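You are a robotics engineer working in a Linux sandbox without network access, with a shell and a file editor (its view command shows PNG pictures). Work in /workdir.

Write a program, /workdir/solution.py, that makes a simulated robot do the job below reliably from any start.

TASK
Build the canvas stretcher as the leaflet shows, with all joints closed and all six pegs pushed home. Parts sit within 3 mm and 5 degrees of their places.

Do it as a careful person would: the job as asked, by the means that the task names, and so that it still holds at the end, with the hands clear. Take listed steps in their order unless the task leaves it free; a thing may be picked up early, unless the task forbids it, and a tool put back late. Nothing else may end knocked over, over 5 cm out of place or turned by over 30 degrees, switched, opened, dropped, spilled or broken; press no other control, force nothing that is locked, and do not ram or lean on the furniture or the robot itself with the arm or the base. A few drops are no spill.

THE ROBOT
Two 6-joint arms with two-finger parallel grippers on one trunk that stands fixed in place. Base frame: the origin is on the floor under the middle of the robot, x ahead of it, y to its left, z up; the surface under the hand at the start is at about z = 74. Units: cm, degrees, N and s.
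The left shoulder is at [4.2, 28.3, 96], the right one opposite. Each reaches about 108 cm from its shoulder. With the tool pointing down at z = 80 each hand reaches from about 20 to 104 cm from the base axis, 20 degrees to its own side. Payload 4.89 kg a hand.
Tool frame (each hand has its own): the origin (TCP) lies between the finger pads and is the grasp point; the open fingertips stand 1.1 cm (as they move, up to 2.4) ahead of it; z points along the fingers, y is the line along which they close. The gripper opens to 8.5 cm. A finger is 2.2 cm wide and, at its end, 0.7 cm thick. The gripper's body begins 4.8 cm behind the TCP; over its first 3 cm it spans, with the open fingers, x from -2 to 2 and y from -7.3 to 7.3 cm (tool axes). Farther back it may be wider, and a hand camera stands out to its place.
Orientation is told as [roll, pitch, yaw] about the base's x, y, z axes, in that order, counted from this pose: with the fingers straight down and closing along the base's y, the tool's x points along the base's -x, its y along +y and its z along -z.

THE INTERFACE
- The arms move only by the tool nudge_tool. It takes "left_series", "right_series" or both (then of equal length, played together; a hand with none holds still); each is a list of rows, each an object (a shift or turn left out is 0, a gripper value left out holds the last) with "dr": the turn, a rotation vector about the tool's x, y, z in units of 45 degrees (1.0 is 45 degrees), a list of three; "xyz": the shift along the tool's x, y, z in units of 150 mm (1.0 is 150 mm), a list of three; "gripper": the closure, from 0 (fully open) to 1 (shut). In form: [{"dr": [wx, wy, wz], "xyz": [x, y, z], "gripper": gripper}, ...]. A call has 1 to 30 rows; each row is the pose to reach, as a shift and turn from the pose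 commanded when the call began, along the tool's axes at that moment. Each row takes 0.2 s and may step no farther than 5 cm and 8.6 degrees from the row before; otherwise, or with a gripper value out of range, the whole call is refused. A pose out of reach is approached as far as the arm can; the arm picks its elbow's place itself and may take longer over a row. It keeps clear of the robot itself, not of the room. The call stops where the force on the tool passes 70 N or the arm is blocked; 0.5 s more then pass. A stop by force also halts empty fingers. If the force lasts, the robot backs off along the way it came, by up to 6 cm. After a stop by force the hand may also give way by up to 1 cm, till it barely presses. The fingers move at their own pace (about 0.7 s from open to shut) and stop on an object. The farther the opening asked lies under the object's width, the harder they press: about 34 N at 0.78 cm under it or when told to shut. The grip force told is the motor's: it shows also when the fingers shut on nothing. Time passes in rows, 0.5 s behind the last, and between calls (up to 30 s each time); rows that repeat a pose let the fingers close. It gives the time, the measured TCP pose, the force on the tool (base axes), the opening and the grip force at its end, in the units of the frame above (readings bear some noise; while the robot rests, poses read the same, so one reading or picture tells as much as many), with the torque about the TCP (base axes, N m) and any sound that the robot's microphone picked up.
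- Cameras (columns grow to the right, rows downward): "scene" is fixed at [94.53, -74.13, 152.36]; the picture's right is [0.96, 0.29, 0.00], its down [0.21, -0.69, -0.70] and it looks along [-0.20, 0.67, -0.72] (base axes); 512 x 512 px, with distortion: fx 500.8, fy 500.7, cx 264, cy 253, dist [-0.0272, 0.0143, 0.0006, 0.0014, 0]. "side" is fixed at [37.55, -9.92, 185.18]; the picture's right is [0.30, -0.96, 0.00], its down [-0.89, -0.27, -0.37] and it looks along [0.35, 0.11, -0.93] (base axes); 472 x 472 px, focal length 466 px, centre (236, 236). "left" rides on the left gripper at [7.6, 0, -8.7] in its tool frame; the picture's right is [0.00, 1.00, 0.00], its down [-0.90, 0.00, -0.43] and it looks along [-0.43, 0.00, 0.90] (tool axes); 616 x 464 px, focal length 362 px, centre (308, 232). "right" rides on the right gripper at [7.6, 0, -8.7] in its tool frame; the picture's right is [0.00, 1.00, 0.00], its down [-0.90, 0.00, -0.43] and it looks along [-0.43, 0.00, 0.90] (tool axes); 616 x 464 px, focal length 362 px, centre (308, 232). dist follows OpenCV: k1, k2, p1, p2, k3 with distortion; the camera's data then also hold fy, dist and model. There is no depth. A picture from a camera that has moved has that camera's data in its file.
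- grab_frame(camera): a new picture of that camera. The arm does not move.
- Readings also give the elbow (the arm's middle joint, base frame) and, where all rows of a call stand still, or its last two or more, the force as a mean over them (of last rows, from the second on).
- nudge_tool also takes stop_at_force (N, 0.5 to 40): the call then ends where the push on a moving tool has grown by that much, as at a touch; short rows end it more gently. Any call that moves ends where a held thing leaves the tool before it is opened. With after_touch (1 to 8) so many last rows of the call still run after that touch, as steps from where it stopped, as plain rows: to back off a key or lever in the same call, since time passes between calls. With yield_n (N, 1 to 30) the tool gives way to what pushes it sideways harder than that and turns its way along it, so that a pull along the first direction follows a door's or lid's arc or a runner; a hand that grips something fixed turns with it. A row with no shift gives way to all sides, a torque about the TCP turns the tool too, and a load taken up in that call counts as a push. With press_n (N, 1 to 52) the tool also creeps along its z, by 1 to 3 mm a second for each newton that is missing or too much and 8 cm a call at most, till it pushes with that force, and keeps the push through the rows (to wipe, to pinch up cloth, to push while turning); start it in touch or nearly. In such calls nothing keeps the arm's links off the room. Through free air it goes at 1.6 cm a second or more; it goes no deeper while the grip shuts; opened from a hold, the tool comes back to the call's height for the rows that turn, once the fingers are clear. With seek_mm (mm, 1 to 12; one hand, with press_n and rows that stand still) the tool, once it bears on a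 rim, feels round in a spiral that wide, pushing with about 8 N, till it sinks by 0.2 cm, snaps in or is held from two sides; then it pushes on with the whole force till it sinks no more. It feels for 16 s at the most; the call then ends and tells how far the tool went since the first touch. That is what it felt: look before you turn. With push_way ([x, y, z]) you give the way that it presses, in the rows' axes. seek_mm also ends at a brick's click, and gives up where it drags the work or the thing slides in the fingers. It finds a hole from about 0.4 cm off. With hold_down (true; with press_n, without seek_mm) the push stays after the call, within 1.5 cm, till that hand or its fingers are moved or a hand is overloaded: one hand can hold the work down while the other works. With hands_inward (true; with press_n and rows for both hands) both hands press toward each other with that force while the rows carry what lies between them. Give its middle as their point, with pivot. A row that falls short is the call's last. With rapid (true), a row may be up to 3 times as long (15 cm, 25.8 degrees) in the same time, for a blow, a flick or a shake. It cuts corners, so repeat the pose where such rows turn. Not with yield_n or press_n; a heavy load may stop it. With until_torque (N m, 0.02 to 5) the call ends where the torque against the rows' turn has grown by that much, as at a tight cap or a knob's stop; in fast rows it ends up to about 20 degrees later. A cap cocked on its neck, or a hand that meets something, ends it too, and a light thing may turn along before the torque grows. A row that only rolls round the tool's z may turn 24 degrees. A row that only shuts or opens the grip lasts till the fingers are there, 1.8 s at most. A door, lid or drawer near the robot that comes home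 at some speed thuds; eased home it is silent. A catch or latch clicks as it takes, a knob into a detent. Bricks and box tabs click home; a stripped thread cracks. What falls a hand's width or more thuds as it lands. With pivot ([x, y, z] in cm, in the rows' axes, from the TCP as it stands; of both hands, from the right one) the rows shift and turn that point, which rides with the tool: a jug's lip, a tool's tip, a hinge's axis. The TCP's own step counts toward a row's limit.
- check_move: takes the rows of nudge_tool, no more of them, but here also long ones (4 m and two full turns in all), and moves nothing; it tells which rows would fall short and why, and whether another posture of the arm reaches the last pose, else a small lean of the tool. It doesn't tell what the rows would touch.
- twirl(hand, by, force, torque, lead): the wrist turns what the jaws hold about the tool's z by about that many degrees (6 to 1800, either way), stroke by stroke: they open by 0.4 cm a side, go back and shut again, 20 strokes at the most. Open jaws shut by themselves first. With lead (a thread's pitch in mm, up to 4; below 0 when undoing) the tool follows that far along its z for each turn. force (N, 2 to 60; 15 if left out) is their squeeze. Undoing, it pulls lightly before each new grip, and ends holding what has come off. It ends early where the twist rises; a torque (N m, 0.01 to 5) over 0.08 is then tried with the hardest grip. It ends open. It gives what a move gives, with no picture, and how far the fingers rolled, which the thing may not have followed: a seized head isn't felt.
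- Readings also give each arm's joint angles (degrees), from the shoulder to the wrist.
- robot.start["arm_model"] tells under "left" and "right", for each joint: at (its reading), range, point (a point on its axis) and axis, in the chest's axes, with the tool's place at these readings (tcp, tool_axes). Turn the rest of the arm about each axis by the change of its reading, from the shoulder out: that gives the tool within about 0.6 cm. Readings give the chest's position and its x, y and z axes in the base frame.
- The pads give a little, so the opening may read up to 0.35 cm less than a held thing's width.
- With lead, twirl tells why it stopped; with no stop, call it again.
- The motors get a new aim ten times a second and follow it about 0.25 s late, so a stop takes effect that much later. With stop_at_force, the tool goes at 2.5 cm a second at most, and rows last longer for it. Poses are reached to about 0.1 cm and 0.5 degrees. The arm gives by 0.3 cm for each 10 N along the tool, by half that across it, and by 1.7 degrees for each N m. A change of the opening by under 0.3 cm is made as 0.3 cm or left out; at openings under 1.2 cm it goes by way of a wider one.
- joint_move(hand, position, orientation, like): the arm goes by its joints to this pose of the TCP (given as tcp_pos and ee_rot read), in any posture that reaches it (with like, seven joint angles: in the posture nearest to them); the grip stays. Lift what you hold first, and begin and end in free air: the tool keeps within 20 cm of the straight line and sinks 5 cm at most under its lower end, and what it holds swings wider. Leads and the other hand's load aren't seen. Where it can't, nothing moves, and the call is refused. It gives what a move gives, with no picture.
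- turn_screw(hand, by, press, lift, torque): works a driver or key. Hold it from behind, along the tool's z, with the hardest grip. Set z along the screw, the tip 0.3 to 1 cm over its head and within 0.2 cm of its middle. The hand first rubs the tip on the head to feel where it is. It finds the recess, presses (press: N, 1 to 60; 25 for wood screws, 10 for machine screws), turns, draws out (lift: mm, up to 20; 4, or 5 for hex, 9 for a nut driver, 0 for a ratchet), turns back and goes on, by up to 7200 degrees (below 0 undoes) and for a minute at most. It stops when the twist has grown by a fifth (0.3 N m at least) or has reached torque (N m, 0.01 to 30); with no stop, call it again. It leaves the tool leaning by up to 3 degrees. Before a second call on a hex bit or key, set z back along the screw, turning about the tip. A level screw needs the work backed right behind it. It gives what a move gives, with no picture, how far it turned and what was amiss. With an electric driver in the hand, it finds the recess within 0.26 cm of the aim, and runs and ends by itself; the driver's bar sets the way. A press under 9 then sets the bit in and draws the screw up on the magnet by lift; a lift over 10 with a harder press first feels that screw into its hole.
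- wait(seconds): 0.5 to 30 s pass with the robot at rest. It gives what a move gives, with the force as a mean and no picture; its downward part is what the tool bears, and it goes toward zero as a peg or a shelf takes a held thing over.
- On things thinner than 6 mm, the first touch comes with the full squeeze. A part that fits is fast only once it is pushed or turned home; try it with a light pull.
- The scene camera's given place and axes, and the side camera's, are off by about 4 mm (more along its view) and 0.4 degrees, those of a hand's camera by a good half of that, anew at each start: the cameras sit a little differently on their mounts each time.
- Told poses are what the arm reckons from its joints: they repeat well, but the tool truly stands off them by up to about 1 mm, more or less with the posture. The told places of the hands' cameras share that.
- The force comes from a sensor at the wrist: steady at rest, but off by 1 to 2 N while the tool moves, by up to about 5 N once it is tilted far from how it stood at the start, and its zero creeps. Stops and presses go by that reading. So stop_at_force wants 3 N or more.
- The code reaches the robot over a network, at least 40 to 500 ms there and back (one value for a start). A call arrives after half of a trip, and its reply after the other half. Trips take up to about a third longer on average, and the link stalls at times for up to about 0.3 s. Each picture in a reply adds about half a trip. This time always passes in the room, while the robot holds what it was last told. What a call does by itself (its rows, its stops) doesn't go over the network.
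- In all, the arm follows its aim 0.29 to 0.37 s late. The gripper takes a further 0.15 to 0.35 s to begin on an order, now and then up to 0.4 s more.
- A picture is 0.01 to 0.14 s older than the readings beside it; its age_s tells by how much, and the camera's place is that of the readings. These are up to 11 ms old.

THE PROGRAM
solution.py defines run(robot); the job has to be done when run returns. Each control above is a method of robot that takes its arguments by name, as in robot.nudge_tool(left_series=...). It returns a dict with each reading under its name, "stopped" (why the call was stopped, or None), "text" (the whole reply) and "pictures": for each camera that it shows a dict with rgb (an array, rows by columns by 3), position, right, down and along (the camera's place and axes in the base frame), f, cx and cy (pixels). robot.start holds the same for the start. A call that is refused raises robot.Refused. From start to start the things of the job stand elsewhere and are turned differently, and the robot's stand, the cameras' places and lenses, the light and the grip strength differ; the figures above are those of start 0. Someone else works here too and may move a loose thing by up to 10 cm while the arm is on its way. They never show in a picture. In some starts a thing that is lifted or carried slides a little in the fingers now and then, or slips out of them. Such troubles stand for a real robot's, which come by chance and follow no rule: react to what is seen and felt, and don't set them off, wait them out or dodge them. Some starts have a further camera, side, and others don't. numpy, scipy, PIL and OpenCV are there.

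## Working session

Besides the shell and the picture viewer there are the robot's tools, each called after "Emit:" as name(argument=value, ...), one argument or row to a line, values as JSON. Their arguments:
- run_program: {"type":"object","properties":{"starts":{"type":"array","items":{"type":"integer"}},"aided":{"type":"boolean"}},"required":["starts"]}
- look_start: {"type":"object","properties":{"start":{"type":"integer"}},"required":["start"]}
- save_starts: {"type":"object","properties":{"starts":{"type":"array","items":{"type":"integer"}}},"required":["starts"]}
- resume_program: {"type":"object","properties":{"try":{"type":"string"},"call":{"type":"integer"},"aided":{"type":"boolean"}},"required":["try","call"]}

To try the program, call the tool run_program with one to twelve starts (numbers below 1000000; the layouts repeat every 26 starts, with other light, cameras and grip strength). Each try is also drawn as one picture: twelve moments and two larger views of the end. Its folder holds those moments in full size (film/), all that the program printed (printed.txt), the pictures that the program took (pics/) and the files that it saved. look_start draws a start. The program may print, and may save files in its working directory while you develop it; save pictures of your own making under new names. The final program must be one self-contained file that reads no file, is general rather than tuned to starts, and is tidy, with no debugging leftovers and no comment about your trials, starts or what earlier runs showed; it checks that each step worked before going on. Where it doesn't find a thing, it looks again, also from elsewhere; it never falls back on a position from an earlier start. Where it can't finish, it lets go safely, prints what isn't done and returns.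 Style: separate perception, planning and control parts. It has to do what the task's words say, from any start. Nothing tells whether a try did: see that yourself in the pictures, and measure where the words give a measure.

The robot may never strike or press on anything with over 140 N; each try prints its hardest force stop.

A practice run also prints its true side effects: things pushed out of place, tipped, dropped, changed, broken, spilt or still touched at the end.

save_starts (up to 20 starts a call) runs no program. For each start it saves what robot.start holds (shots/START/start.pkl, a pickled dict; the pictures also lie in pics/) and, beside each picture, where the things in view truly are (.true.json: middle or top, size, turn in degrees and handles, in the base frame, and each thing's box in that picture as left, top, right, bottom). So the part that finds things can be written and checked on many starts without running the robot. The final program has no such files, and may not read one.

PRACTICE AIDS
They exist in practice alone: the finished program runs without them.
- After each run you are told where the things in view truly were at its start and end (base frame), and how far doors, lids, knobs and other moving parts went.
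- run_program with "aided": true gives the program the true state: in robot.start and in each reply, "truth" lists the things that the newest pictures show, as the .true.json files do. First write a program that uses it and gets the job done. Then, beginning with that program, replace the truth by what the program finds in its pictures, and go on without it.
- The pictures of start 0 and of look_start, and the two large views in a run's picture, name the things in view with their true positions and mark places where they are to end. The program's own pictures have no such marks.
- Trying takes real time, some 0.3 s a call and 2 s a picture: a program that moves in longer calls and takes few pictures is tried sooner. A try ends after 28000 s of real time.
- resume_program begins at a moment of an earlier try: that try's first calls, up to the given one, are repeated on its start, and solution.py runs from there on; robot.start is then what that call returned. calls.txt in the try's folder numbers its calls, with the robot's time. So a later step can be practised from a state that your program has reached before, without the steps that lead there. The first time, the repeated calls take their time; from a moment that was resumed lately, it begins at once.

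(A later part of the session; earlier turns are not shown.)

```bash
cd /workdir; cat src/50_planner.py src/60_arm.py
```

```text
# ======================================================================================
# Planning: grasps, places and viewpoints
# ======================================================================================

Grasp = namedtuple("Grasp", "cost tool held opening width")
Transfer = namedtuple("Transfer", "arm thing grasp goal")

OPEN = 8.5
BUILDING_ZONE = 31.5


@functools.lru_cache(maxsize=None)
def hand_points(opening):
    """Points on the fingers, the gripper's body and the camera, in the tool frame."""
    boxes = [((-half, half), (side * y0, side * y1), (z0, z1), step) for side in (-1, 1)
             for (half, y0, y1, z0, z1), step in zip(finger_boxes(opening), (0.4, 0.55, 0.8, 0.8, 1.3, 1.3))]
    boxes += [((-3.5, 3.5), (-3.5, 3.5), (-20, -10), 1.8), ((-5.3, -3), (-2.5, 2.5), (-12, -8.3), 1.3),
              ((5, 8.4), (-2.5, 2.5), (-10.4, -8.0), 1.2), ((6, 9.8), (-2.5, 2.5), (-12.5, -10.2), 1.3)]
    points = []
    for *spans, step in boxes:
        grids = [np.linspace(a, b, int(np.ceil(abs(b - a) / step)) + 1) for a, b in spans]
        box = np.stack(np.meshgrid(*grids, indexing="ij"), -1)
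        skin = np.ones(box.shape[:3], bool)
        skin[1:-1, 1:-1, 1:-1] = False
        points.append(box[skin])
    return np.concatenate(points)


def body_points(shape):
    return np.r_[shape.corners, shape.edges[::2, 0]]


def room(points, things, enough=3.0):
    """The least distance from the points to the things, counted up to `enough`."""
    if len(points):
        columns = np.ascontiguousarray(points.T)
        low, high = columns.min(1), columns.max(1)
        for thing in things:
            least, most = thing.bounds
            if (least - high).max() < enough and (low - most).max() < enough:
                enough = min(enough, thing.distance(points).min())
    return enough


def by_fingertips(point, axes, width, corner=0.0):
    """The tool pose that brings the fingertips' middle, or a place `corner` along their x, to a point."""
    return make_pose(point - axes @ (corner, 0, tip_reach(width)), axes)


def bar_grasps(bar, offsets, rolls=(0, -11, 11, -17, 17)):
    """Grasps across a bar. With a roll, the closing fingers tip the bar onto one edge."""
    for offset, yaw, tilt, roll, height, opening in itertools.product(
            offsets, (0, 180), (0, -15, 15, -30, 30), rolls, (0.25, 0.6), (5.4, 4.4)):
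        if roll and tilt:
            continue
        edge = make_pose((0, -np.sign(roll) * BAR_WIDTH / 2, -BAR_THICK / 2))
        rolled = bar.pose @ edge @ make_pose(axes=turn((1, 0, 0), roll)) @ inverse(edge)
        tips = np.array([offset, 0, height - BAR_THICK / 2 + 1.1 * abs(np.sin(np.radians(tilt)))])
        grip = by_fingertips(tips, tool_pose((0, 0, 0), yaw, tilt)[:3, :3], BAR_WIDTH)
        cost = 0.3 * abs(offset - offsets[0]) + abs(tilt) / 15 + 0.5 * abs(roll) + 4 * height + 1.2 * (opening < 5)
        yield Grasp(cost, rolled @ grip, inverse(grip), opening, BAR_WIDTH)


def peg_grasp(peg, cost, point, axes, corner, width):
    tool = by_fingertips(point, axes, width, corner)
    return [Grasp(cost + extra, tool, inverse(tool) @ peg.pose, width + margin, width)
            for margin, extra in ((1.6, 0.0), (0.8, 1.5))]


def head_grasps(peg):
    """Grasps of a peg's head from its top, with the fingers ending short of the shank."""
    for yaw, tilt in itertools.product(range(0, 360, 15), (0, -12, 12, -24, 24, -36, 36)):
        axes = peg.pose[:3, :3] @ tool_pose((0, 0, 0), yaw, tilt)[:3, :3]
        sunk = 1.1 * (1 - abs(tilt) / 45) * np.tan(np.radians(abs(tilt)))
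        corner = np.sign(axes[:, 0] @ -peg.pose[:3, 2]) * (1.1 - sunk / np.sin(np.radians(abs(tilt)))) if tilt else 0.0
        point = carry(peg.pose, (0, 0, PEG_LENGTH - PEG_HEAD + 0.22 + sunk))
        yield from peg_grasp(peg, abs(tilt) / 10, point, axes, corner, 2 * PEG_RADIUS)


def raising_grasps(peg):
    """Slanted grasps of a lying peg's head, from which a quarter turn stands it upright."""
    for tilt, cost in ((50, 0.0), (45, 0.5)):
        axes = tool_pose((0, 0, 0), heading(peg.pose[:3, 2]), tilt)[:3, :3]
        point = carry(peg.pose, (0, 0, PEG_LENGTH - 0.35)) - (PEG_RADIUS - 0.17) * UP
        yield from peg_grasp(peg, cost, point, axes, -1.1 * np.sign(axes[2, 0]), 2 * PEG_RADIUS)


def lifting_grasps(peg):
    """Grasps from above of a lying peg, across its head or its shank, or from end to end."""
    along = heading(peg.pose[:3, 2])
    for yaw, tilt, corner in itertools.product((0, 180, 90, -90), (0, -15, 15, -30, 30), (0, -0.65, 0.65)):
        endwise = yaw % 180 != 0
        axes = tool_pose((0, 0, 0), along + yaw, tilt)[:3, :3]
        point = peg.middle if endwise else carry(peg.pose, (0, 0, PEG_LENGTH - PEG_HEAD / 2))
        point = point + (0.17 - PEG_RADIUS + 1.1 * abs(axes[2, 0]) + corner * axes[2, 0]) * UP
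        if point[2] < peg.middle[2] - 0.2:
            yield from peg_grasp(peg, abs(tilt) / 10 + abs(corner) + 3 * endwise, point, axes, corner,
                                 PEG_LENGTH if endwise else 2 * PEG_RADIUS)
        if not (endwise or tilt or corner):
            point = carry(peg.pose, (0, 0, 0.3)) - 0.5 * UP
            yield from peg_grasp(peg, 4.0, point, axes, 0.0, 2 * SHANK_RADIUS)


def shank_grasps(peg):
    """Grasps from above of a peg that stands on its head."""
    for yaw, tilt in itertools.product(range(0, 360, 15), (0, -20, 20)):
        axes = tool_pose((0, 0, 0), yaw, tilt)[:3, :3]
        point = carry(peg.pose, (0, 0, 1.35 - 1.1 * abs(axes[2, 0])))
        yield from peg_grasp(peg, abs(tilt) / 10, point, axes, 0.0, 2 * SHANK_RADIUS)


def toppling_poses(lying):
    """A peg on the rim of its head, leaning so far that it will fall into a lying pose."""
    axis = -np.cos(np.radians(50)) * UP + np.sin(np.radians(50)) * lying[:3, 2]
    pose = peg_pose(Thing(PEG, lying).head + 0.16 * UP + 0.3 * lying[:3, 2], axis)
    return [pose @ flat_pose(0, 0, 0, spin) for spin in range(0, 360, 15)]


def rising_way(tool):
    """The way straight up, kept between the finger pads."""
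    return unit(UP - tool[2, 1] * tool[:3, 1])


def tool_yaw(tool):
    return heading(tool[:3, 1]) - 90


def sighting(arm, point, distance, yaw, tilt=0.0, row=-8.0):
    """The tool pose whose camera has a point at a distance, `row` degrees below the picture's middle."""
    tool = tool_pose((0, 0, 0), yaw, tilt)
    spot = distance * np.array([0, np.sin(np.radians(row)), np.cos(np.radians(row))])
    return shifted(tool, point - carry(tool @ arm.mount.told, spot))


def within_reach(arm, tool):
    """The pose, drawn into the arm's reach as far as it takes, and how far that is."""
    inward = level(heading(arm.reach.base - tool[:3, 3])) * np.sign(arm.reach.radius(tool[:3, 3]) - 50)
    for pull in range(0, 100):
        if arm.reach.spare(shifted(tool, pull * inward)) > 0.5:
            return shifted(tool, pull * inward), pull
    return tool, np.inf


def calibration_poses(arm, point):
    """Views of one point under many wrist turns and from several distances."""
    poses = []
    for roll, distance, row in ((-90, 25, -20), (-140, 19, -8), (-45, 19, -8), (0, 17, 5),
                                (45, 19, -8), (140, 19, -8), (90, 25, -20), (0, 28, 10)):
        yaw = tool_yaw(arm.reach.with_roll(point, -UP, roll))
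        poses.append(within_reach(arm, sighting(arm, point, distance, yaw, 0, row))[0])
    return [pose for pose in poses if arm.reach.reaches(pose)]


class Planner:
    """Chooses grasps, places and viewpoints that the arms reach without touching anything else."""

    def __init__(self, scene):
        self.scene = scene
        self.variety = 0.0
        self.dice = np.random.default_rng(0)

    def whim(self):
        """A random cost that makes plans differ from those that have failed."""
        return self.variety * self.dice.random()

    def trespass(self, points):
        """How far points reach into the space kept for the leaflet, or beyond the board's end."""
        x, y, z = self.scene.on_site(points).T
        leaflet = np.minimum(x - 20.0 - 0.45 * (z - TABLE_Z), np.minimum(y + 2, 104 - z))
        return max(0.0, leaflet.max(), y.max() - 88)

    def safe_height(self, *without):
        return 1.3 + max([RACK_Z + PEG_HEAD] + [thing.bounds[1][2] for thing in self.scene.things(*without)])

    def hand_cost(self, arm, tool, openings, without):
        """What speaks against having the hand at a pose; inf where it cannot be there."""
        if not arm.reach.reaches(tool):
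            return np.inf
        points = carry(tool, np.concatenate([hand_points(round(opening, 1)) for opening in openings]))
        low = points[points[:, 2] < self.safe_height() + 1.0]
        if len(low) and min(low[:, 2].min() - TABLE_Z, self.scene.board.distance(low).min()) < 0.1:
            return np.inf
        free = room(low, self.scene.things(*without), 1.0)
        if free < 0.14:
            return np.inf
        return (4 * (1 - free) + 3 * self.trespass(points) + max(0.0, 1.5 - arm.reach.spare(tool))
                + max(0.0, abs(arm.reach.roll(tool)) - 140) / 30)

    def standing_cost(self, arm, tool, openings, without):
        """The cost of coming down to a pose from above, and of having the hand there at these openings."""
        if not arm.reach.reaches(shifted(tool, 6 * UP)):
            return np.inf
        return self.hand_cost(arm, tool, openings, without)

    def fits(self, thing, pose):
        return room(carry(pose, body_points(thing.shape)), self.scene.things(thing), 1.0) > 0.3

    def usable(self, arm, thing, grasps, most=120):
        """The grasps that an arm can take, the best first."""
        found = []
        grasps = [grasp._replace(cost=grasp.cost + self.whim()) for grasp in grasps]
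        for grasp in sorted(grasps, key=lambda g: g.cost):
            if len(found) >= most and grasp.cost > found[most - 1].cost:
                break
            cost = self.standing_cost(arm, grasp.tool, (grasp.opening, grasp.width), [thing])
            if cost < np.inf:
                cost += abs(arm.reach.roll(grasp.tool) - arm.reach.roll(arm.pose)) / 150
                found = sorted(found + [grasp._replace(cost=grasp.cost + cost)], key=lambda g: g.cost)
        return found

    def transfer(self, arm, thing, grasps, goals, sliding=False):
        """The best pair of a grasp and one of the (cost, pose) goals, or None."""
        best, lowest = None, np.inf
        grasps, known = self.usable(arm, thing, grasps), {}
        for goal_cost, goal in sorted(((cost + self.whim(), goal) for cost, goal in goals), key=lambda goal: goal[0]):
            for grasp in grasps:
                if goal_cost + grasp.cost >= lowest:
                    break
                tool = goal @ inverse(grasp.held)
                key = (grasp.opening, *np.round(100 * tool[:3]).flat)
                if key not in known:
                    known[key] = self.standing_cost(arm, tool, (grasp.opening, grasp.width), [thing])
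                if goal_cost + grasp.cost + known[key] >= lowest:
                    continue
                turning = abs(arm.reach.roll(tool) - arm.reach.roll(grasp.tool))
                cost = goal_cost + grasp.cost + known[key] + turning / 100
                if sliding and cost < lowest:
                    way = arm.reach.between(grasp.tool, tool, 1.5, 10.0)
                    cost += max(self.hand_cost(arm, pose, (grasp.width,), [thing]) for pose in way)
                    cost += np.inf if turning > 120 else 0
                if cost < lowest:
                    best, lowest = Transfer(arm, thing, grasp, goal), cost
        return best

    def bar_places(self, bar, taker=None, shunned=None):
        """Free places for a bar as (cost, pose): where `taker` gets it, or out of the building zone."""
        places, others = [], self.scene.things(bar)
        for x, y, yaw in itertools.product(range(-12, 13, 3), range(8, 70, 2), (0, 45, 90, 135)):
            pose = self.scene.site @ flat_pose(x, y, BAR_Z, yaw)
            across, along, _ = self.scene.on_site(carry(pose, bar.shape.corners)).T
            if across.max() > 17 or across.min() < -20 or along.max() > 78:
                continue
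            if taker is None and along.min() < BUILDING_ZONE + 1:
                continue
            if taker is not None and taker.reach.spare(tool_pose(pose[:3, 3] + 8 * UP, 0)) < 1.5:
                continue
            body = carry(pose, body_points(bar.shape))
            free = room(body, others)
            if free > 1.2 and (shunned is None or room(body, [shunned], 5.0) > 4.5):
                cost = 1.5 * (3 - free) + np.linalg.norm(pose[:3, 3] - bar.middle) / 20 + max(0.0, -across.min() - 15) / 3
                cost += y / 10 if taker is None else 0
                places += [(cost, pose), (cost, pose @ flat_pose(0, 0, 0, 180))]
        return places

    def peg_places(self, arm, peg):
        """Open places on the board as (cost, point), well within an arm's reach."""
        places, others = [], self.scene.things(peg)
        for x, y in itertools.product(range(-9, 10, 3), range(5, 68, 3)):
            point = carry(self.scene.site, (x, y, BOARD_Z))
            free = room(point[None] + UP, others, 6.0)
            if free > 2.8 and arm.reach.spare(tool_pose(point + 10 * UP, 0)) > 1 and np.linalg.norm(point - peg.middle) > 2:
                places.append((6 - free + abs(x) / 6 + np.linalg.norm(point - peg.middle) / 25, point))
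        return sorted(places, key=lambda place: place[0])[:25]

    def lying_places(self, arm, peg):
        """Poses in which a peg lies in the open so that the arm can raise it, as (cost, pose)."""
        places = []
        for (cost, point), yaw in itertools.product(self.peg_places(arm, peg), (-110, -80, -55, 55, 80, 110)):
            lying = Thing(PEG, peg_pose(point + PEG_RADIUS * UP, -level(heading(point - arm.reach.base) + yaw)))
            raising = min(self.standing_cost(arm, grasp.tool, (grasp.opening,), [peg]) + grasp.cost
                          for grasp in raising_grasps(lying))
            if raising < np.inf:
                places.append((cost + raising, lying.pose))
        return sorted(places, key=lambda place: place[0])[:40]

    def stroke(self, arm, peg):
        """The first and last pose of a stroke over a peg's top that draws it toward open space, or None."""
        scene, options = self.scene, []
        top = peg.head * (1, 1, 0) + peg.bounds[1][2] * UP
        walls = scene.things(peg) + [scene.board] * bool(peg.middle[2] < BOARD_Z)
        for along in map(level, range(0, 360, 15)):
            ahead = peg.middle + np.outer((1.5, 3.0, 6.0), along)
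            outside = np.abs(scene.on_site(ahead[-1])[0]) - max(15.0, abs(scene.on_site(peg.middle)[0]))
            free = room(ahead[:1], walls) + room(ahead[1:2], walls)
            stretch = max(0.0, -arm.reach.spare(tool_pose(ahead[1] + 8 * UP, 0)))
            if outside < 1.0:
                options.append((self.whim() + stretch / 2 - free - 0.5 * abs(along @ peg.pose[:3, 2]), along))
        for _, along in sorted(options, key=lambda option: option[0]):
            for tilt, spin, corner in itertools.product((0, -20, 20, -35, 35), (0, 180, 90, -90), (0, -0.6, 0.6)):
                axes = tool_pose((0, 0, 0), heading(along) + spin, tilt)[:3, :3]
                start = by_fingertips(top, axes, 0.0, -1.1 * np.sign(axes[2, 0]) if tilt else corner)
                way = [shifted(start, step * along) for step in (0.0, 1.5, 3.0)]
                touched = [p for p in scene.pegs if np.linalg.norm(p.middle - peg.middle) < 2.5]
                if all(self.standing_cost(arm, pose, (0.0,), touched) < np.inf for pose in way):
                    return way[0], way[-1]
        return None

    def viewpoint(self, arm, point, distance, yaw, row=-8.0, avoid=None):
        """The reachable pose nearest to the wanted sighting of a point, or None.

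        With `avoid`, a camera place, the point is to be seen from quite another side.
        """
        options = []
        for turned, tilt, lower, farther in itertools.product(
                range(-180, 180, 30), (0, -15, 15, -30, 30), (0, 10), (0, 5)):
            tool = sighting(arm, point, distance + farther, yaw + turned, tilt, row + lower)
            cost = abs(turned) / 60 + abs(tilt) / 8 + lower / 5 + farther / 4
            if avoid is not None:
                apart = unit(carry(tool, arm.mount.told[:3, 3]) - point) @ unit(avoid - point)
                cost += max(0.0, 35 - np.degrees(np.arccos(np.clip(apart, -1, 1)))) / 2
            options.append((cost, tool))
        best, lowest, floor = None, np.inf, self.safe_height()
        for cost, tool in sorted(options, key=lambda option: option[0]):
            if cost >= lowest:
                break
            points = carry(tool, hand_points(OPEN))
            if arm.reach.reaches(tool) and points[:, 2].min() > floor:
                cost += 3 * self.trespass(points)
                if cost < lowest:
                    best, lowest = tool, cost
        return best

    def survey_poses(self, builder, helper):
        """Views from high above that cover the board twice over, as (arm, pose)."""
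        site, views = self.scene.site, []
        for y, way in ((-3, -90), (11, -90), (24, -90), (37, -90), (14, 90), (30, 90), (42, 90), (54, 90), (66, 90), (58, -90)):
            point = carry(site, (0, y, BAR_Z)) + self.variety * self.dice.uniform(-1, 0, 3)
            yaw = heading(site[:3, 0]) + way
            options = [(arm, *within_reach(arm, sighting(arm, point, 35, yaw, 0, -12))) for arm in (builder, helper)]
            arm, pose, _ = min(options, key=lambda option: option[2] + 3 * (option[0] is helper))
            if arm.reach.reaches(pose):
                views.append((arm, pose))
        return sorted(views, key=lambda view: view[0] is builder)

    def resting_pose(self, arm):
        """A pose drawn back toward the shoulder, as far from the board's middle as the room allows."""
        poses = [arm.reach.with_roll(arm.reach.base + 31 * level(arm.first_heading + more) + 14 * UP, -UP, 0.0)
                 for more in arm.reach.side * np.arange(0, 26, 5)]
        roomy = [pose for pose in poses if -25 < self.scene.on_site(pose[:3, 3])[1] < 78]
        return (roomy or poses[:1])[-1]


# ======================================================================================
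# Control: the arms
# ======================================================================================

class Trouble(Exception):
    """A step did not go as planned."""


FAULTS = (Trouble, ValueError, ArithmeticError, RuntimeError, cv2.error)


class Station:
    """The robot's latest readings, and its cameras."""

    def __init__(self, robot):
        self.robot = robot
        self.readings = robot.start
        self.gains = {name: white_balance(p["rgb"]) for name, p in robot.start["pictures"].items()}
        self.arms = {name: Arm(self, name) for name in ("left", "right")}

    def picture(self, camera):
        return self.robot.grab_frame(camera=camera)["pictures"][camera]

    def fixed_view(self, camera):
        return View(self.picture(camera), self.gains[camera])


class Arm:
    """One arm: its readings, its moves and its camera."""

    def __init__(self, station, name):
        self.station, self.name = station, name
        start = station.robot.start
        base = np.add(start["chest position"], start["arm_model"][name]["point"][0])
        self.reach = Reach(base, 1 if name == "left" else -1)
        self.mount = Mount(inverse(self.pose) @ told_camera_pose(start["pictures"][name]))
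        self.first_heading = heading(self.pose[:3, 3] - base)
        self.aim = self.pose

    def _reading(self, key):
        return self.station.readings[f"{self.name}_{key}"]

    @property
    def pose(self):
        axes = Rotation.from_euler("xyz", self._reading("ee_rot"), degrees=True).as_matrix()
        return make_pose(self._reading("tcp_pos"), axes @ TOOL_DOWN)

    @property
    def force(self):
        return np.array(self._reading("force"), float)

    @property
    def opening(self):
        return float(self._reading("width"))

    def view(self, picture=None):
        picture = picture or self.station.picture(self.name)
        return View(picture, self.station.gains[self.name], self.mount, self.pose, self.opening)

    def _play(self, poses, opening=None, **options):
        """Sends one call of rows. Returns whether a force or a limit ended it early."""
        rows = []
        for pose in poses:
            twist = to_twist(inverse(self.aim) @ pose)
            rows.append({"xyz": (twist[:3] / 15).tolist(), "dr": (twist[3:] / 45).tolist()})
            if opening is not None:
                rows[-1]["gripper"] = float(np.clip(1 - opening / OPEN, 0, 1))
        robot = self.station.robot
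        try:
            reply = robot.nudge_tool(**{f"{self.name}_series": rows}, **options)
        except robot.Refused as refusal:
            raise Trouble(f"a move of the {self.name} arm was refused: {refusal}") from refusal
        self.station.readings = reply
        ended = bool(reply["stopped"]) or "as far as the arm can" in reply["text"]
        self.aim = self.pose if ended else poses[-1]
        if "left the tool" in (reply["stopped"] or ""):
            raise Trouble(f"the {self.name} hand lost what it held")
        return ended

    def follow(self, poses, opening=None, **options):
        """Plays any number of rows; returns whether they ended early."""
        return any(self._play(poses[i:i + 30], opening, **options) for i in range(0, len(poses), 30))

    def move(self, *goals, opening=None, stride=4.0, swing=8.0):
        """Goes through free air by way of the goals."""
        way = [self.aim]
        for goal in goals:
            way += self.reach.between(way[-1], goal, stride, swing)
        if self.follow(way[1:] + way[-1:], opening):
            reason = self.station.readings["stopped"] or "out of reach"
            nearest = int(np.argmin([difference(pose, self.aim)[0] for pose in way]))
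            self.follow(self.reach.between(self.aim, way[max(0, nearest - 2)], 2.0, 6.0))
            raise Trouble(f"the {self.name} arm was stopped on its way: {reason}")
        self.aim = self.pose

    def settle(self, goal, point=(0, 0, 0), within=0.03):
        """Goes to a pose and corrects until a point that rides with the tool is where it should be."""
        for _ in range(4):
            miss = np.linalg.norm(carry(self.pose, point) - carry(goal, point))
            if miss < within and difference(self.pose, goal)[1] < 0.25:
                break
            self.aim = self.pose
            self.move(goal, stride=2.0)

    def feel(self, goal, force, stride=0.3):
        """Goes slowly toward a goal; returns whether it met something on the way."""
        return self.follow(self.reach.between(self.aim, goal, stride, 10 * stride) + [goal], stop_at_force=force)

    def press(self, force):
        """Pushes straight down with a force; returns the pose that it came to."""
        self._play([self.aim] * 10, press_n=force, push_way=(-UP @ self.aim[:3, :3]).tolist())
        self.aim = self.pose
        return self.pose

    def grip(self, opening):
        self._play([self.aim] * 5, opening)
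```

```bash
cd /workdir; cat src/70_worker.py
```

```text
# ======================================================================================
# Control: looking, taking and putting down
# ======================================================================================

class Worker:
    """Uses one arm at a time to look at things and to move them."""

    def __init__(self, robot):
        self.station = Station(robot)
        self.scene = self.planner = self.builder = self.helper = None
        self.active = None
        self.resting = set()
        self.load = self.held = None

    @property
    def arms(self):
        return [arm for arm in (self.builder, self.helper) if arm.mount.calibrated]

    # ---- moving through free air

    def travel(self, arm, *goals, opening=None):
        """Goes up until hand and load are above everything, then to the goals, keeping above it."""
        self.take_turn(arm)
        self._fly(arm, goals, opening)

    def _fly(self, arm, goals, opening=None):
        body = np.r_[hand_points(0.0), hand_points(OPEN)]
        floor, stride, swing = TABLE_Z + 7, 4.0, 8.0
        if self.scene is not None:
            floor = self.planner.safe_height()
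        if self.load is not None:
            thing = self.load.thing
            body = np.r_[hand_points(round(self.load.grasp.width, 1)), carry(self.held, thing.shape.corners)]
            floor, stride, swing = self.planner.safe_height(thing) + 0.7 * (thing.shape is not PEG), 2.5, 6.0

        def raised(pose):
            return shifted(pose, max(0.0, floor - carry(pose, body)[:, 2].min()) * UP)

        if raised(arm.aim)[2, 3] > arm.aim[2, 3] + 0.5:
            arm.move(raised(arm.aim), stride=1.5)
        way = [arm.aim]
        for goal in goals:
            way += [raised(pose) for pose in arm.reach.between(way[-1], raised(goal), stride, swing)]
        if goals:
            arm.move(*way[1:], opening=opening, stride=4.8, swing=8.4)

    def take_turn(self, arm):
        """Makes an arm the working one, after drawing the other back."""
        for other in self.station.arms.values():
            if other is not arm and self.scene is not None:
                self.rest(other)
        self.resting.discard(arm)
        self.active = arm

    def rest(self, arm):
        if arm not in self.resting:
            self.active = arm
            self._fly(arm, [shifted(arm.aim, max(0.0, 90 - arm.aim[2, 3]) * UP), self.planner.resting_pose(arm)])
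            self.resting.add(arm)

    # ---- looking

    def set_up(self):
        """Finds the rack, picks the arm that builds there, and measures its camera."""
        for rack in self._rack_candidates():
            arms = sorted(self.station.arms.values(), key=lambda arm: np.linalg.norm(arm.reach.base - rack.middle))
            arm = arms[0]
            yaw = tool_yaw(arm.reach.with_roll(rack.middle, -UP, 0.0))
            self.travel(arm, within_reach(arm, sighting(arm, rack.middle, 34, yaw))[0], opening=OPEN)
            view = arm.view()
            score, rack = find_rack(view)
            if score > 0.2:
                rack = laid_flat(fit_thing(rack, [view], reaches=COARSE)[0])
                self.builder, self.helper = arms
                self.scene = Scene(Thing(RACK, toward_board(rack, view)))
                self.planner = Planner(self.scene)
                if self.calibrate(arm, self.scene.rack):
                    return
                self.scene = self.planner = None
        raise Trouble("the peg rack was not found")

    def _rack_candidates(self):
        """Likely places of the rack: first from the start's pictures, then from a sweep of each hand."""
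        station = self.station
        pictures = station.robot.start["pictures"]
        views = [View(pictures[name], station.gains[name]) for name in pictures if name not in station.arms]
        views += [arm.view(pictures[name]) for name, arm in station.arms.items()]
        doubtful = []
        for view in views:
            score, rack = find_rack(view)
            if score > 0.4:
                yield rack
            elif score > 0.15:
                doubtful.append((score, rack))
        yield from (rack for _, rack in sorted(doubtful, key=lambda pair: -pair[0]))
        for arm in station.arms.values():
            for more in (0, -15, 15):
                place = arm.reach.base + 66 * level(arm.first_heading + more) + 14 * UP
                self.travel(arm, arm.reach.with_roll(place, -UP, 0.0), opening=OPEN)
                score, rack = find_rack(arm.view())
                if score > 0.15:
                    yield rack

    def calibrate(self, arm, target):
        views = []
        for pose in calibration_poses(arm, target.middle):
            self.travel(arm, pose, opening=OPEN)
            views.append(arm.view())
        fitted, share = calibrate_mount(arm.mount, views, target, self.scene.things(target))
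        arm.mount.calibrated = share > 0.65
        if arm.mount.calibrated:
            target.pose = laid_flat(fitted).pose
        else:
            arm.mount.correction = np.eye(4)
        return arm.mount.calibrated

    def survey(self):
        """Looks over the whole board and finds every part anew."""
        scene, views = self.scene, {self.builder: [], self.helper: []}
        for arm, pose in self.planner.survey_poses(self.builder, self.helper):
            self.travel(arm, pose, opening=OPEN)
            views[arm].append(arm.view())
        every = views[self.builder] + views[self.helper]
        scene.rack.pose = track_rack(scene.rack, views[self.builder], scene.things(scene.rack)).pose
        found = find_bars(every, scene.board)
        if min(score for score, _ in found) < 0.5:
            raise Trouble("not all five bars were found")
        scene.bars = [bar for _, bar in found]
        scene.pegs = find_pegs(every, scene.board, [scene.board] + scene.solids())
        if views[self.helper] and not self.helper.mount.calibrated:
            targets = sorted(scene.bars, key=lambda bar: abs(scene.on_site(bar.middle)[0]) / 4
                             - min(8.0, self.helper.reach.spare(tool_pose(bar.middle + 12 * UP, 0))))
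            any(self.calibrate(self.helper, bar) for bar in targets[:2])
        for bar in scene.bars:
            fits = [scene.fit_bar(bar, near) for arm in views
                    if (near := [view for view in views[arm] if 0 < view.depth(bar.middle) < 50])]
            if fits:
                scene.place(bar, max(fits, key=lambda fit: fit[1] * fit[2])[0].pose)
        scene.pegs = find_pegs(every, scene.board, [scene.board] + scene.solids())

    def look(self, arm, point, distance, yaw, row=-8.0, avoid=None):
        pose = self.planner.viewpoint(arm, point, distance, yaw, row, avoid)
        if pose is None:
            raise Trouble(f"the {arm.name} hand cannot get a view of {np.round(point, 1)}")
        self.travel(arm, pose, opening=OPEN)
        return arm.view()

    def expect(self, *views):
        if not all(self.scene.agrees_with(view) for view in views):
            raise Trouble("things are not where they were")

    def refit(self, views, *things, reaches=(0.8, 0.4, 0.2, 0.1), spread=ON_LEVEL):
        """Updates things that lie flat from new views."""
        for thing in things:
            fitted, share, hits = self.scene.fit_flat(thing, views, reaches, spread)
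            if share < 0.5 or hits < 12:
                raise Trouble(f"a {thing.shape.name} is not seen where it should be")
            self.scene.place(thing, laid_flat(fitted).pose)

    def refit_together(self, view, thing, riders):
        """Updates things that are fixed to each other from a view that may show only some of them."""
        fitted, share, hits = fit_thing(thing, [view], self.scene.things(), ONLY_SHIFTED, (0.8, 0.4, 0.2, 0.1), riders)
        if share < 0.5 or hits < 12:
            raise Trouble(f"a {thing.shape.name} is not seen where it should be")
        motion = fitted.pose @ inverse(thing.pose)
        for member in (thing, *riders):
            member.pose = laid_flat(Thing(member.shape, motion @ member.pose)).pose

    def inspect(self, arm, thing, yaw):
        """Takes a close look at a bar or a peg and updates its pose."""
        scene = self.scene
        if thing.shape is PEG:
            views = [self.look(arm, thing.middle, 18, yaw, 5)]
            if not any(scene.peg_in(hole) is thing for hole in scene.rack.holes):
                views.append(self.look(arm, thing.middle, 18, yaw, 5, views[0].pose[:3, 3]))
            _, guesses = match_pegs(thing.head, views, [scene.board] + scene.solids(), [p for p in scene.pegs if p is not thing])
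            guess = min(guesses, key=lambda peg: np.linalg.norm(peg.head - thing.head), default=None)
            fitted, share, _ = fit_peg(guess, views, scene.things(thing)) if guess else (None, 0.0, 0)
        else:
            distance = 27 if thing.shape is LONG else 23
            views = [self.look(arm, thing.middle, distance, yaw, -3)]
            fitted, share, _ = scene.fit_bar(thing, views)
            if share < 0.75 or not is_flat(fitted):
                views.append(self.look(arm, thing.middle, distance, yaw, -3, views[0].pose[:3, 3]))
                fitted, share, _ = scene.fit_bar(thing, views)
        if share < 0.5:
            raise Trouble(f"a {thing.shape.name} is not seen where it should be")
        scene.place(thing, fitted.pose)
        self.expect(views[-1])

    # ---- taking and putting down

    def take(self, transfer):
        """Closes the hand on a thing where it lies."""
        arm, thing, grasp, _ = transfer
        above = shifted(grasp.tool, 2.5 * rising_way(grasp.tool))
        self.travel(arm, above, opening=grasp.opening)
        arm.settle(shifted(above, (arm.aim[2, 3] - above[2, 3]) * UP), (0, 0, 2), 0.08)
        if arm.feel(above, 8, 0.5) or arm.feel(grasp.tool, 8):
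            raise Trouble(f"the fingers met something on their way to a {thing.shape.name}")
        arm.settle(grasp.tool, (0, 0, 2), 0.06)
        arm.grip(max(0.0, grasp.width - 1.2))
        if not -0.45 < arm.opening - grasp.width < 0.2:
            raise Trouble(f"the grip on a {thing.shape.name} failed")
        self.load, self.held = transfer, grasp.held

    def lift_to(self, goal):
        """Carries the load to above a pose, turning a bar where it has room to turn."""
        arm, tool = self.load.arm, goal @ inverse(self.held)
        if self.load.thing.shape is PEG:
            return self.travel(arm, tool)
        start, site = arm.aim, self.scene.site
        body = carry(self.held, self.load.thing.shape.corners)

        def inward(pose):
            return shifted(pose, -max(0.0, self.scene.on_site(pose[:3, 3])[0]) * site[:3, 0])

        def cost(way):
            poses = [p for a, b in zip([start] + way, way) for p in arm.reach.between(a, b, 5.0, 15.0)]
            return max(self.planner.trespass(carry(shifted(p, 4 * UP), body)) for p in poses) + 0.01 * len(poses)

        self.travel(arm, *min(([tool], [inward(start), inward(tool), tool]), key=cost))

    def put_down(self, goal):
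        """Carries the load to a pose, lowers it until it is borne, and lets go."""
        self.lift_to(goal)
        arm, tool = self.load.arm, goal @ inverse(self.held)
        arm.settle(shifted(tool, (arm.aim[2, 3] - tool[2, 3]) * UP), self.held[:3, 3], 0.1)
        arm.feel(tool, 10)
        early = arm.pose[2, 3] - tool[2, 3]
        self.release()
        if early > 1.0:
            raise Trouble("the load met something before it was down")

    def release(self):
        arm, thing, grasp, _ = self.load
        thing.pose = arm.pose @ self.held
        if thing.shape is not PEG:
            thing.pose = laid_flat(thing).pose
        self.load = None
        arm.grip(grasp.opening)
        arm.move(shifted(arm.aim, 2.5 * rising_way(arm.aim)), stride=0.8)

    def relocate(self, thing, plan):
        """Moves a thing as `plan()` says, which is asked again after a close look. False if it has no way."""
        transfer = plan()
        if transfer is None:
            return False
        self.inspect(transfer.arm, thing, tool_yaw(transfer.grasp.tool))
        transfer = plan()
        if transfer is None:
            raise Trouble(f"a {thing.shape.name} cannot be taken as it lies")
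        self.take(transfer)
        self.put_down(transfer.goal)
        return True

    def recover(self):
        """After trouble: puts down whatever is still in the hand, lets go, and lifts the hand clear."""
        arm = self.active
        if arm is None:
            return
        with contextlib.suppress(*FAULTS):
            arm.grip(None)
            if self.load is not None and abs(arm.opening - self.load.grasp.width) < 0.6:
                self._set_back()
        self.load = None
        with contextlib.suppress(*FAULTS):
            arm.grip(min(OPEN, arm.opening + 1.0))
            self._fly(arm, [])

    def _set_back(self):
        """Returns a lifted load to where it was taken from."""
        arm, thing, grasp, _ = self.load
        if carry(arm.pose @ self.held, thing.shape.corners)[:, 2].min() > BOARD_Z + 0.5:
            self.put_down(grasp.tool @ grasp.held)

    def withdraw(self):
        for arm in self.station.arms.values() if self.planner is not None else ():
            with contextlib.suppress(*FAULTS):
                self.rest(arm)
```

```bash
cd /workdir; cat src/80_job.py
```

```text
# ======================================================================================
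# Control: the steps of the leaflet
# ======================================================================================

ANYWHERE = (0, -1.5, 1.5, -3, 3, -4.5, 4.5, -6, 6)


class Job:
    """Looks at how far the work has come, does the next step, and starts over after any trouble."""

    def __init__(self, robot):
        self.worker = Worker(robot)
        self.pressed = set()
        self.tight, self.shoves = False, 0
        self.mishaps = []

    @property
    def scene(self):
        return self.worker.scene

    @property
    def planner(self):
        return self.worker.planner

    @property
    def outward(self):
        """The sign of the site's x that leads away from the robot."""
        return 1 if self.scene.site[:3, 0] @ self.scene.rack.middle > 0 else -1

    def run(self):
        """Works until nothing is left to do; the longer there is no headway, the more the plans vary."""
        worker = self.worker
        worker.set_up()
        stale, best, idle, setbacks = True, -1, 0, 0
        while idle < 45 and setbacks < 12:
            idle += 1
            try:
                if stale:
                    worker.survey()
                    stale = False
                if not self.next_step():
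                    return
                score = Progress(self.scene).score() + len(self.pressed)
                if score > best:
                    best, idle, setbacks = score, 0, 0
            except FAULTS as trouble:
                print(f"Looking again: {trouble}")
                stale, setbacks = True, setbacks + 1
                worker.recover()
            self.planner.variety = float(np.clip(max(setbacks - 1, (idle - 12) / 3), 0, 3))
        raise Trouble("the work makes no headway")

    def left_to_do(self):
        if self.scene is None or not self.scene.bars:
            return "everything"
        state = Progress(self.scene)
        steps = [(len(state.shorts) < 3, f"{3 - len(state.shorts)} short bars to join"),
                 (not state.second_within(0.5, 0.25), "the second long bar to join"),
                 (len(self.pressed) < 6, f"{6 - len(self.pressed)} pegs to push home")]
        return ", ".join(step for due, step in steps if due) or "the last check"

    def next_step(self):
        """Does the step that is due. False when none is left."""
        state = Progress(self.scene)
        uppermost = max(self.scene.bars, key=lambda bar: bar.middle[2])
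        if uppermost.middle[2] > BAR_Z + 0.3:
            self.park(uppermost)
        elif not self.tidy_pegs(state.loose_pegs()):
            if self.tight and state.second_within(0.5, 0.3):
                return self.next_peg(state)
            self.next_bar(state)
        return True

    # ---- bars

    def move_bar(self, bar, arms, goals):
        def plan():
            if self.scene.is_joined(bar):
                raise Trouble(f"a {bar.shape.name} is joined to another and cannot be lifted")
            free = [(cost, goal) for cost, goal in goals() if self.planner.fits(bar, goal)]
            options = (self.planner.transfer(arm, bar, bar_grasps(bar, ANYWHERE), free) for arm in arms)
            return next((option for option in options if option), None)
        return self.worker.relocate(bar, plan)

    def park(self, bar):
        """Moves a bar out of the building zone, or else a neighbour that keeps the fingers from it."""
        if not self.move_bar(bar, self.worker.arms, lambda: self.planner.bar_places(bar)) and not self.clear_round(bar):
            raise Trouble(f"a {bar.shape.name} is in the way and cannot be moved")

    def clear_round(self, thing):
        """Moves away a loose bar that lies close to a thing."""
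        body = carry(thing.pose, body_points(thing.shape))
        near = sorted((room(body, [bar], 4.0), i) for i, bar in enumerate(self.scene.bars)
                      if bar is not thing and not self.scene.is_joined(bar))
        return any(self.move_bar(bar, self.worker.arms, lambda: self.planner.bar_places(bar, shunned=thing))
                   for bar in (self.scene.bars[i] for gap, i in near if gap < 4.0))

    def bring(self, bar, goal):
        """Carries a bar to a pose, or one stage nearer to where the building hand can take it."""
        worker = self.worker
        if self.move_bar(bar, [worker.builder], lambda: [(0.0, goal), (0.0, goal @ flat_pose(0, 0, 0, 180))]):
            return
        if not self.move_bar(bar, worker.arms[::-1], lambda: self.planner.bar_places(bar, worker.builder)):
            self.park(bar)

    def next_bar(self, state):
        scene, site, out = self.scene, self.scene.site, self.outward
        if state.second_within(0.6, ENTRY - 0.3):
            return self.join_second()
        slot = next((slot for slot in (out, 0, -out) if slot not in state.shorts), None)
        offset = -out * MORTISE_PITCH / 2 if slot == out and -out not in state.shorts else 0.0
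        seat = site @ flat_pose(offset, BAR_WIDTH / 2 + 0.03, BAR_Z)
        off = to_twist(inverse(seat) @ state.frame)
        seated = is_flat(state.first) and abs(off[0]) < 1.0 and abs(off[1]) + 0.1 * abs(off[5]) < 0.25

        if slot is None:
            due, staged = state.second, state.frame @ flat_pose(0, 2 * TENON_HOLE + ENTRY + 1.5, 0)
        else:
            staged = state.slot_pose(slot, ENTRY + 1.5)
            due = min(state.loose_shorts, key=lambda bar: np.linalg.norm(bar.middle - staged[:3, 3]))
        for bar in state.loose_shorts + [state.second]:
            in_zone = scene.on_site(carry(bar.pose, bar.shape.corners))[:, 1].min() < BUILDING_ZONE
            if in_zone and not (seated and bar is due) and not scene.is_joined(bar):
                return self.park(bar)
        if not seated:
            return self.seat_first(state, seat)
        for joined in state.shorts:
            if state.gap(joined) > 0.25:
                return self.join_short(state.shorts[joined], joined)
        ready = state.second_within(2.0, ENTRY + 3.0) if slot is None else near_pose(due, staged, 2.0, 8)
        if not ready:
            return self.bring(due, staged)
        return self.join_second() if slot is None else self.join_short(due, slot)

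    def slide(self, bar, offsets, goal):
        """Plans a grip for sliding a bar along the board."""
        grasps = [grasp for grasp in bar_grasps(bar, offsets, rolls=(0,))]
        return self.planner.transfer(self.worker.builder, bar, grasps, [(0.0, goal)], sliding=True)

    def seat_first(self, state, seat):
        """Lays the first long bar, with any short bars that are in it, against the rack."""
        worker, arm, bar = self.worker, self.worker.builder, state.first
        beside = seat @ flat_pose(0, 3.0, 0)
        if not state.shorts and not near_pose(bar, beside, 4.0, 10):
            return self.bring(bar, beside)
        worker.inspect(arm, bar, heading(state.frame[:3, 0]) - 90)
        with contextlib.suppress(Trouble):
            worker.refit([arm.view()], self.scene.rack)
        state = Progress(self.scene)
        bar.pose = state.frame
        seat = self.scene.site @ flat_pose(self.scene.on_site(seat[:3, 3])[0], BAR_WIDTH / 2 + 0.03, BAR_Z)
        transfer = self.slide(bar, (0, -4, 4, -6.5, 6.5, -9, 9, -11.5, 11.5, -13, 13), seat)
        if transfer is None and 0 in state.shorts:
            middle = state.shorts[0]
            transfer = self.slide(middle, (0, -3, 3), seat @ inverse(state.frame) @ middle.pose)
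        if transfer is None:
            transfer = self.slide(bar, (0, -4, 4, -6.5, 6.5, -9, 9), seat @ flat_pose(0, 3.0, 0))
        if transfer is None:
            raise Trouble("the first long bar cannot be slid to the rack")
        worker.take(transfer)
        riders = [(thing, inverse(transfer.thing.pose) @ thing.pose) for thing in [bar, *state.shorts.values()]]
        tool = transfer.goal @ inverse(worker.held)
        along = (tool[:3, 3] - arm.aim[:3, 3]) @ seat[:3, 0]
        if state.shorts and abs(along) > 1.0:
            # A dragged short bar trails askew in its mortise; going too far and back sets it square.
            arm.feel(shifted(tool, 0.3 * np.sign(along) * seat[:3, 0]), 10, 0.2)
        arm.feel(tool, 10, 0.2)
        worker.release()
        base = transfer.thing.pose
        for thing, place in riders:
            thing.pose = base @ place
        self.review()

    def review(self):
        """Looks at the work from above and updates the bars that are part of it."""
        worker, state = self.worker, Progress(self.scene)
        yaw = heading(state.frame[:3, 0])
        views = [worker.look(worker.builder, carry(state.frame, (0, 7, 0)), 29, yaw + 90, -8)]
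        if state.shorts:
            views.append(worker.look(worker.builder, carry(state.frame, (0, 16, 0)), 29, yaw - 90, -8))
        bars = [state.first, *state.shorts.values()] + ([state.second] if state.second_within(3.0, 8.0) else [])
        worker.refit(views, self.scene.rack, *bars)
        worker.refit(views, *bars, reaches=(0.2, 0.1))
        worker.expect(*views)
        return Progress(self.scene)

    def line_up(self, bar, partners, wanted):
        """Steers the held bar, by pictures, to the pose that `wanted()` gives."""
        worker, arm = self.worker, self.worker.builder
        for _ in range(5):
            bar.pose = arm.pose @ worker.held
            view = arm.view()
            worker.refit([view], bar, *partners, reaches=(0.3, 0.15, 0.1), spread=ONLY_SHIFTED * (1, 1, 1, 1, 1, 0.5))
            worker.held = inverse(arm.pose) @ bar.pose
            error = to_twist(inverse(wanted()) @ bar.pose)
            across, along = (error[1], error[0]) if bar.shape is SHORT else error[:2]
            across += np.radians(error[5]) * TENON_TIP * (bar.shape is SHORT)
            if abs(across) < 0.035 and abs(along) < 0.12 and abs(error[5]) < 0.25:
                return
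            if arm.feel(wanted() @ inverse(bar.pose) @ arm.aim, 6, 0.15):
                raise Trouble(f"a {bar.shape.name} met something while being lined up")

    def join_short(self, bar, slot):
        """Pushes a short bar's tenon into a mortise of the first long bar."""
        worker, arm, state = self.worker, self.worker.builder, Progress(self.scene)
        first, toward = state.first, -state.frame[:3, 1]
        view = worker.look(arm, carry(state.slot_pose(slot), (3, 0, 0)), 23, heading(toward) + 180, -8)
        worker.refit([view], bar, first, reaches=COARSE)
        worker.expect(view)
        bar.pose = facing(bar, toward)
        state = Progress(self.scene)
        grasps = [g for g in bar_grasps(bar, (6.5, 5.5), rolls=(0,)) if g.tool[:3, 0] @ toward > 0]
        transfer = self.planner.transfer(arm, bar, grasps, [(0.0, state.slot_pose(slot))], sliding=True)
        if transfer is None:
            raise Trouble("a short bar cannot be gripped before its mortise")
        worker.take(transfer)
        if slot not in state.shorts:
            self.line_up(bar, [first], lambda: Progress(self.scene).slot_pose(slot, ENTRY + 0.35))
        home = Progress(self.scene).slot_pose(slot, -0.04)
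        arm.feel(shifted(arm.aim, ((home[:3, 3] - bar.middle) @ toward) * toward), 6, 0.08)
        worker.release()
        view = worker.look(arm, carry(state.slot_pose(slot), (3, 0, 0)), 23, heading(toward) + 180, -8)
        worker.refit([view], bar, first, reaches=COARSE)
        worker.expect(view)

    def join_second(self):
        """Sets the three free tenons in line and pushes the second long bar onto them."""
        worker, arm = self.worker, self.worker.builder
        state = self.review()
        if not state.second_within(0.6, ENTRY - 0.3):
            across, far = state.tips()[:, 0], self.outward
            if abs(across[1 + far]) > 0.15 and self.swing_short(state, far, -across[1 + far]):
                return
            for slot in (0, -far):
                off = across[1 + far] - across[1 + slot]
                if abs(off) > 0.1 and self.swing_short(state, slot, off):
                    return
        bar, middle, frame = state.second, state.shorts[0], state.frame
        bar.pose, middle.pose = facing(bar, frame[:3, 0]), facing(middle, frame[:3, 1])
        home = frame @ flat_pose(0, 2 * TENON_HOLE, 0)
        out = self.outward
        grasps = [g for g in bar_grasps(bar, (-4 * out, -5 * out), rolls=(0,)) if g.tool[:3, 0] @ frame[:3, 0] * out > 0]
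        grasps += [g._replace(cost=g.cost + 2) for g in bar_grasps(bar, (4 * out, 5 * out), rolls=(0,))
                   if g.tool[:3, 0] @ frame[:3, 0] * out < 0]
        transfer = self.planner.transfer(arm, bar, grasps, [(0.0, home)], sliding=True)
        if transfer is None:
            raise Trouble("the second long bar cannot be gripped before the tenons")
        worker.take(transfer)
        if not state.second_within(0.6, ENTRY - 0.3):
            spread = state.tips()[:, 0]
            beside = (spread.max() + spread.min()) / 2 - spread[1]

            def before_tips():
                return make_pose(carry(middle.pose, (TENON_TIP, 0, 0)), frame[:3, :3]) @ flat_pose(beside, BAR_WIDTH / 2 + 0.4, 0)

            self.line_up(bar, [middle], before_tips)
            if arm.feel(shifted(arm.aim, -1.3 * frame[:3, 1]), 5, 0.06):
                worker.release()
                raise Trouble("the second long bar did not go onto the tenons")
        bar.pose = arm.pose @ worker.held
        arm.feel(shifted(arm.aim, (home[:3, 3] - 0.3 * frame[:3, 1] - bar.middle) * (1, 1, 0)), 6, 0.06)
        worker.release()
        self.shoves += 1
        self.tight = self.review().second_within(0.5, 0.12 if self.shoves < 3 else 0.25)

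    def swing_short(self, state, slot, by):
        """Swings a short bar in its mortise so that its free tip moves across."""
        worker, arm, bar = self.worker, self.worker.builder, state.shorts[slot]
        bar.pose = facing(bar, state.frame[:3, 1])
        root = make_pose((-TENON_HOLE, 0, 0))
        goal = bar.pose @ root @ flat_pose(0, 0, 0, -np.degrees(by / (TENON_HOLE + TENON_TIP))) @ inverse(root)
        transfer = self.slide(bar, (5.5, 4, 2), goal)
        if transfer is None:
            return False
        worker.take(transfer)
        arm.feel(goal @ inverse(bar.pose) @ arm.aim, 8, 0.05)
        worker.release()
        return True

    # ---- pegs

    def upright_goals(self, hole, depth):
        return [(0.0, flat_pose(*(hole - depth * UP), yaw)) for yaw in range(0, 360, 15)]

    def plan_peg(self, peg, holes):
        """A transfer of a peg, standing or lying, into one of the holes."""
        lean = slope(peg.pose[:3, 2])
        if lean > 110:
            return None
        grasps, depth = (head_grasps(peg), 1.3) if lean < 70 else (raising_grasps(peg), 0.75)
        goals = [(np.linalg.norm(hole - peg.middle) / 30, pose) for hole in holes for _, pose in self.upright_goals(hole, depth)]
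        return self.planner.transfer(self.worker.builder, peg, list(grasps), goals)

    def tidy_pegs(self, loose):
        """Stands a loose peg in the rack, or takes a step toward that. False if nothing can be done."""
        def rank(peg):
            free = room(peg.middle[None], self.scene.things(peg))
            return 4 * (slope(peg.pose[:3, 2]) > 20) - free + 3 * self.planner.whim()

        pegs = sorted(loose, key=rank)
        stubborn = [peg for peg in pegs if sum(np.linalg.norm(peg.middle - place) < 1.5 for place in self.mishaps) > 1]
        ways = (self.stow_peg, self.make_room, self.lay_out_peg, self.nudge_peg, self.clear_round)
        for way, peg in [(self.nudge_peg, peg) for peg in stubborn] + list(itertools.product(ways, pegs)):
            self.mishaps.append(peg.middle)
            done = way(peg)
            self.mishaps.pop()
            if done:
                return True
        return False

    def free_holes(self, peg):
        rack = self.scene.rack
        return [hole for hole in rack.holes if room(hole[None] + UP, self.scene.things(peg, rack)) > 0.9]

    def stow_peg(self, peg):
        return self.set_peg(peg, self.scene.rack, self.free_holes(peg))

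    def make_room(self, peg):
        """Moves a peg within the rack, where only its hole can be reached with a loose peg."""
        scene = self.scene
        for hole, free in itertools.product(scene.rack.holes, self.free_holes(peg)):
            tenant = scene.peg_in(hole)
            if tenant is not None:
                pose, tenant.pose = tenant.pose, shifted(tenant.pose, free - hole)
                helps, tenant.pose = self.plan_peg(peg, [hole]), pose
                if helps and self.set_peg(tenant, scene.rack, [free]):
                    return True
        return False

    def nudge_peg(self, peg):
        """Draws a peg that cannot be taken a little way along, under the shut fingertips."""
        worker, arm = self.worker, self.worker.builder
        stroke = self.planner.stroke(arm, peg)
        if stroke is None:
            return False
        self.mishaps = [peg.middle]
        start, end = stroke
        worker.travel(arm, start, opening=0.0)
        arm.grip(0.0)
        arm.feel(shifted(start, -0.8 * UP), 4, 0.2)
        arm.move(shifted(arm.aim, -0.12 * UP))
        arm.feel(shifted(arm.aim, end[:3, 3] - start[:3, 3]), 6, 0.15)
        arm.move(shifted(arm.aim, 4 * UP), stride=0.8)
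        worker.survey()
        return True

    def set_peg(self, peg, host, holes):
        worker = self.worker
        transfer = self.plan_peg(peg, holes)
        if transfer is None:
            return False
        worker.inspect(transfer.arm, peg, tool_yaw(transfer.grasp.tool))
        if any(self.scene.peg_in(hole) is peg for hole in holes):
            return True
        transfer = self.plan_peg(peg, holes)
        if transfer is None:
            return False
        worker.take(transfer)
        self.insert_peg(transfer, host)
        return True

    def insert_peg(self, transfer, host):
        """Guides the held peg's tip into a hole and lets go of it there."""
        worker, (arm, peg, _, goal) = self.worker, transfer
        index = int(np.argmin(np.linalg.norm(host.holes - goal[:3, 3], axis=1)))
        depth = host.holes[index][2] - goal[2, 3]
        for aside in (0.0, 0.0, 0.2, -0.2):
            worker.lift_to(goal)
            view = arm.view()
            peg.pose = arm.pose @ worker.held
            worker.refit_together(view, host, [] if host.shape is RACK else self.scene.solids(host, self.scene.rack))
            peg.pose = fit_held_peg(peg, view).pose
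            worker.held = inverse(arm.pose) @ peg.pose
            hole = host.holes[index] + aside * level(tool_yaw(arm.pose))
            righting = Rotation.align_vectors([UP], [peg.pose[:3, 2]])[0].as_matrix()
            goal = make_pose(hole - depth * UP, righting @ peg.pose[:3, :3])
            tool = goal @ inverse(worker.held)
            if arm.feel(shifted(tool, (depth + 0.6) * UP), 6, 0.4):
                raise Trouble("a peg met something above its hole")
            arm.settle(shifted(tool, (depth + 0.4) * UP), worker.held[:3, 3], 0.02)
            arm.feel(tool, 8, 0.08)
            if hole[2] - (arm.pose @ worker.held)[2, 3] > 0.4:
                worker.release()
                peg.pose = peg_pose(host.holes[index] + PEG_HEAD / 2 * UP, UP)
                return
        raise Trouble("a peg does not go into its hole")

    def lay_out_peg(self, peg):
        """Moves a peg to an open place from which it can be stood in the rack."""
        def plan():
            lean, builder = slope(peg.pose[:3, 2]), self.worker.builder
            if lean < 70:
                grasps = list(head_grasps(peg))
                goals = [(cost, flat_pose(*point, yaw)) for cost, point in self.planner.peg_places(builder, peg)
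                         for yaw in (0, 120, 240)]
            elif lean < 110:
                grasps, goals = list(lifting_grasps(peg)), self.planner.lying_places(builder, peg)
            else:
                grasps = list(shank_grasps(peg))
                goals = [(cost, pose) for cost, lying in self.planner.lying_places(builder, peg) for pose in toppling_poses(lying)]
            options = (self.planner.transfer(arm, peg, grasps, goals) for arm in self.worker.arms)
            return next((option for option in options if option), None)
        return self.worker.relocate(peg, plan)

    def next_peg(self, state):
        """Sets or presses the next peg of the frame. False when all six are home."""
        scene = self.scene
        for name, bar, hole in state.peg_holes():
            peg = scene.peg_in(hole)
            if peg is None:
                self.pressed.discard(name)
                spare = sorted(filter(None, map(scene.peg_in, scene.rack.holes)),
                               key=lambda p: np.linalg.norm(p.middle - hole) + 5 * self.planner.whim())
                if not any(self.set_peg(p, bar, [hole]) for p in spare):
                    raise Trouble("no peg can be brought to the next hole")
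                return True
            if name not in self.pressed:
                self.press_peg(name, bar, peg)
                return True
        if not self.review().second_within(0.5, 0.25):
            raise Trouble("the joints are not seen to be closed")
        return False

    def press_peg(self, name, bar, peg):
        """Presses a peg home with the shut fingertips."""
        worker, arm = self.worker, self.worker.builder
        hole = min(bar.holes, key=lambda hole: np.linalg.norm(hole - peg.middle))
        options = []
        for yaw, tilt in itertools.product(range(0, 360, 15), (0, -12, 12, -24, 24, -36, 36)):
            axes = tool_pose((0, 0, 0), yaw, tilt)[:3, :3]
            tool = by_fingertips(hole + PEG_HEAD * UP, axes, 0.0, -1.1 * np.sign(tilt and axes[2, 0]))
            cost = abs(tilt) / 6 + abs(arm.reach.roll(tool) - arm.reach.roll(arm.pose)) / 100
            if arm.reach.reaches(shifted(tool, 4 * UP)):
                options.append((cost + self.planner.hand_cost(arm, tool, (0.0,), [peg]), tool))
        cost, tool = min(options, key=lambda option: option[0], default=(np.inf, None))
        if cost == np.inf:
            raise Trouble("a peg cannot be reached to press it")
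        worker.travel(arm, shifted(tool, 2.0 * UP), opening=0.0)
        arm.grip(0.0)
        arm.settle(shifted(tool, 2.0 * UP), (0, 0, 2.4), 0.05)
        arm.feel(shifted(tool, -0.3 * UP), 5, 0.15)
        proud = arm.press(48)[2, 3] - tool[2, 3]
        arm.move(shifted(arm.aim, 3.5 * UP), stride=0.8)
        if proud > 0.2:
            self.tight = False
            raise Trouble(f"a peg still stands {proud:.1f} cm proud")
        self.pressed.add(name)


def run(robot):
    job = Job(robot)
    try:
        job.run()
        print("The stretcher is built: all joints are closed and all six pegs are home.")
    except FAULTS as fault:
        print(f"Stopped: {fault}. Not done: {job.left_to_do()}.")
        job.worker.recover()
    job.worker.withdraw()
```

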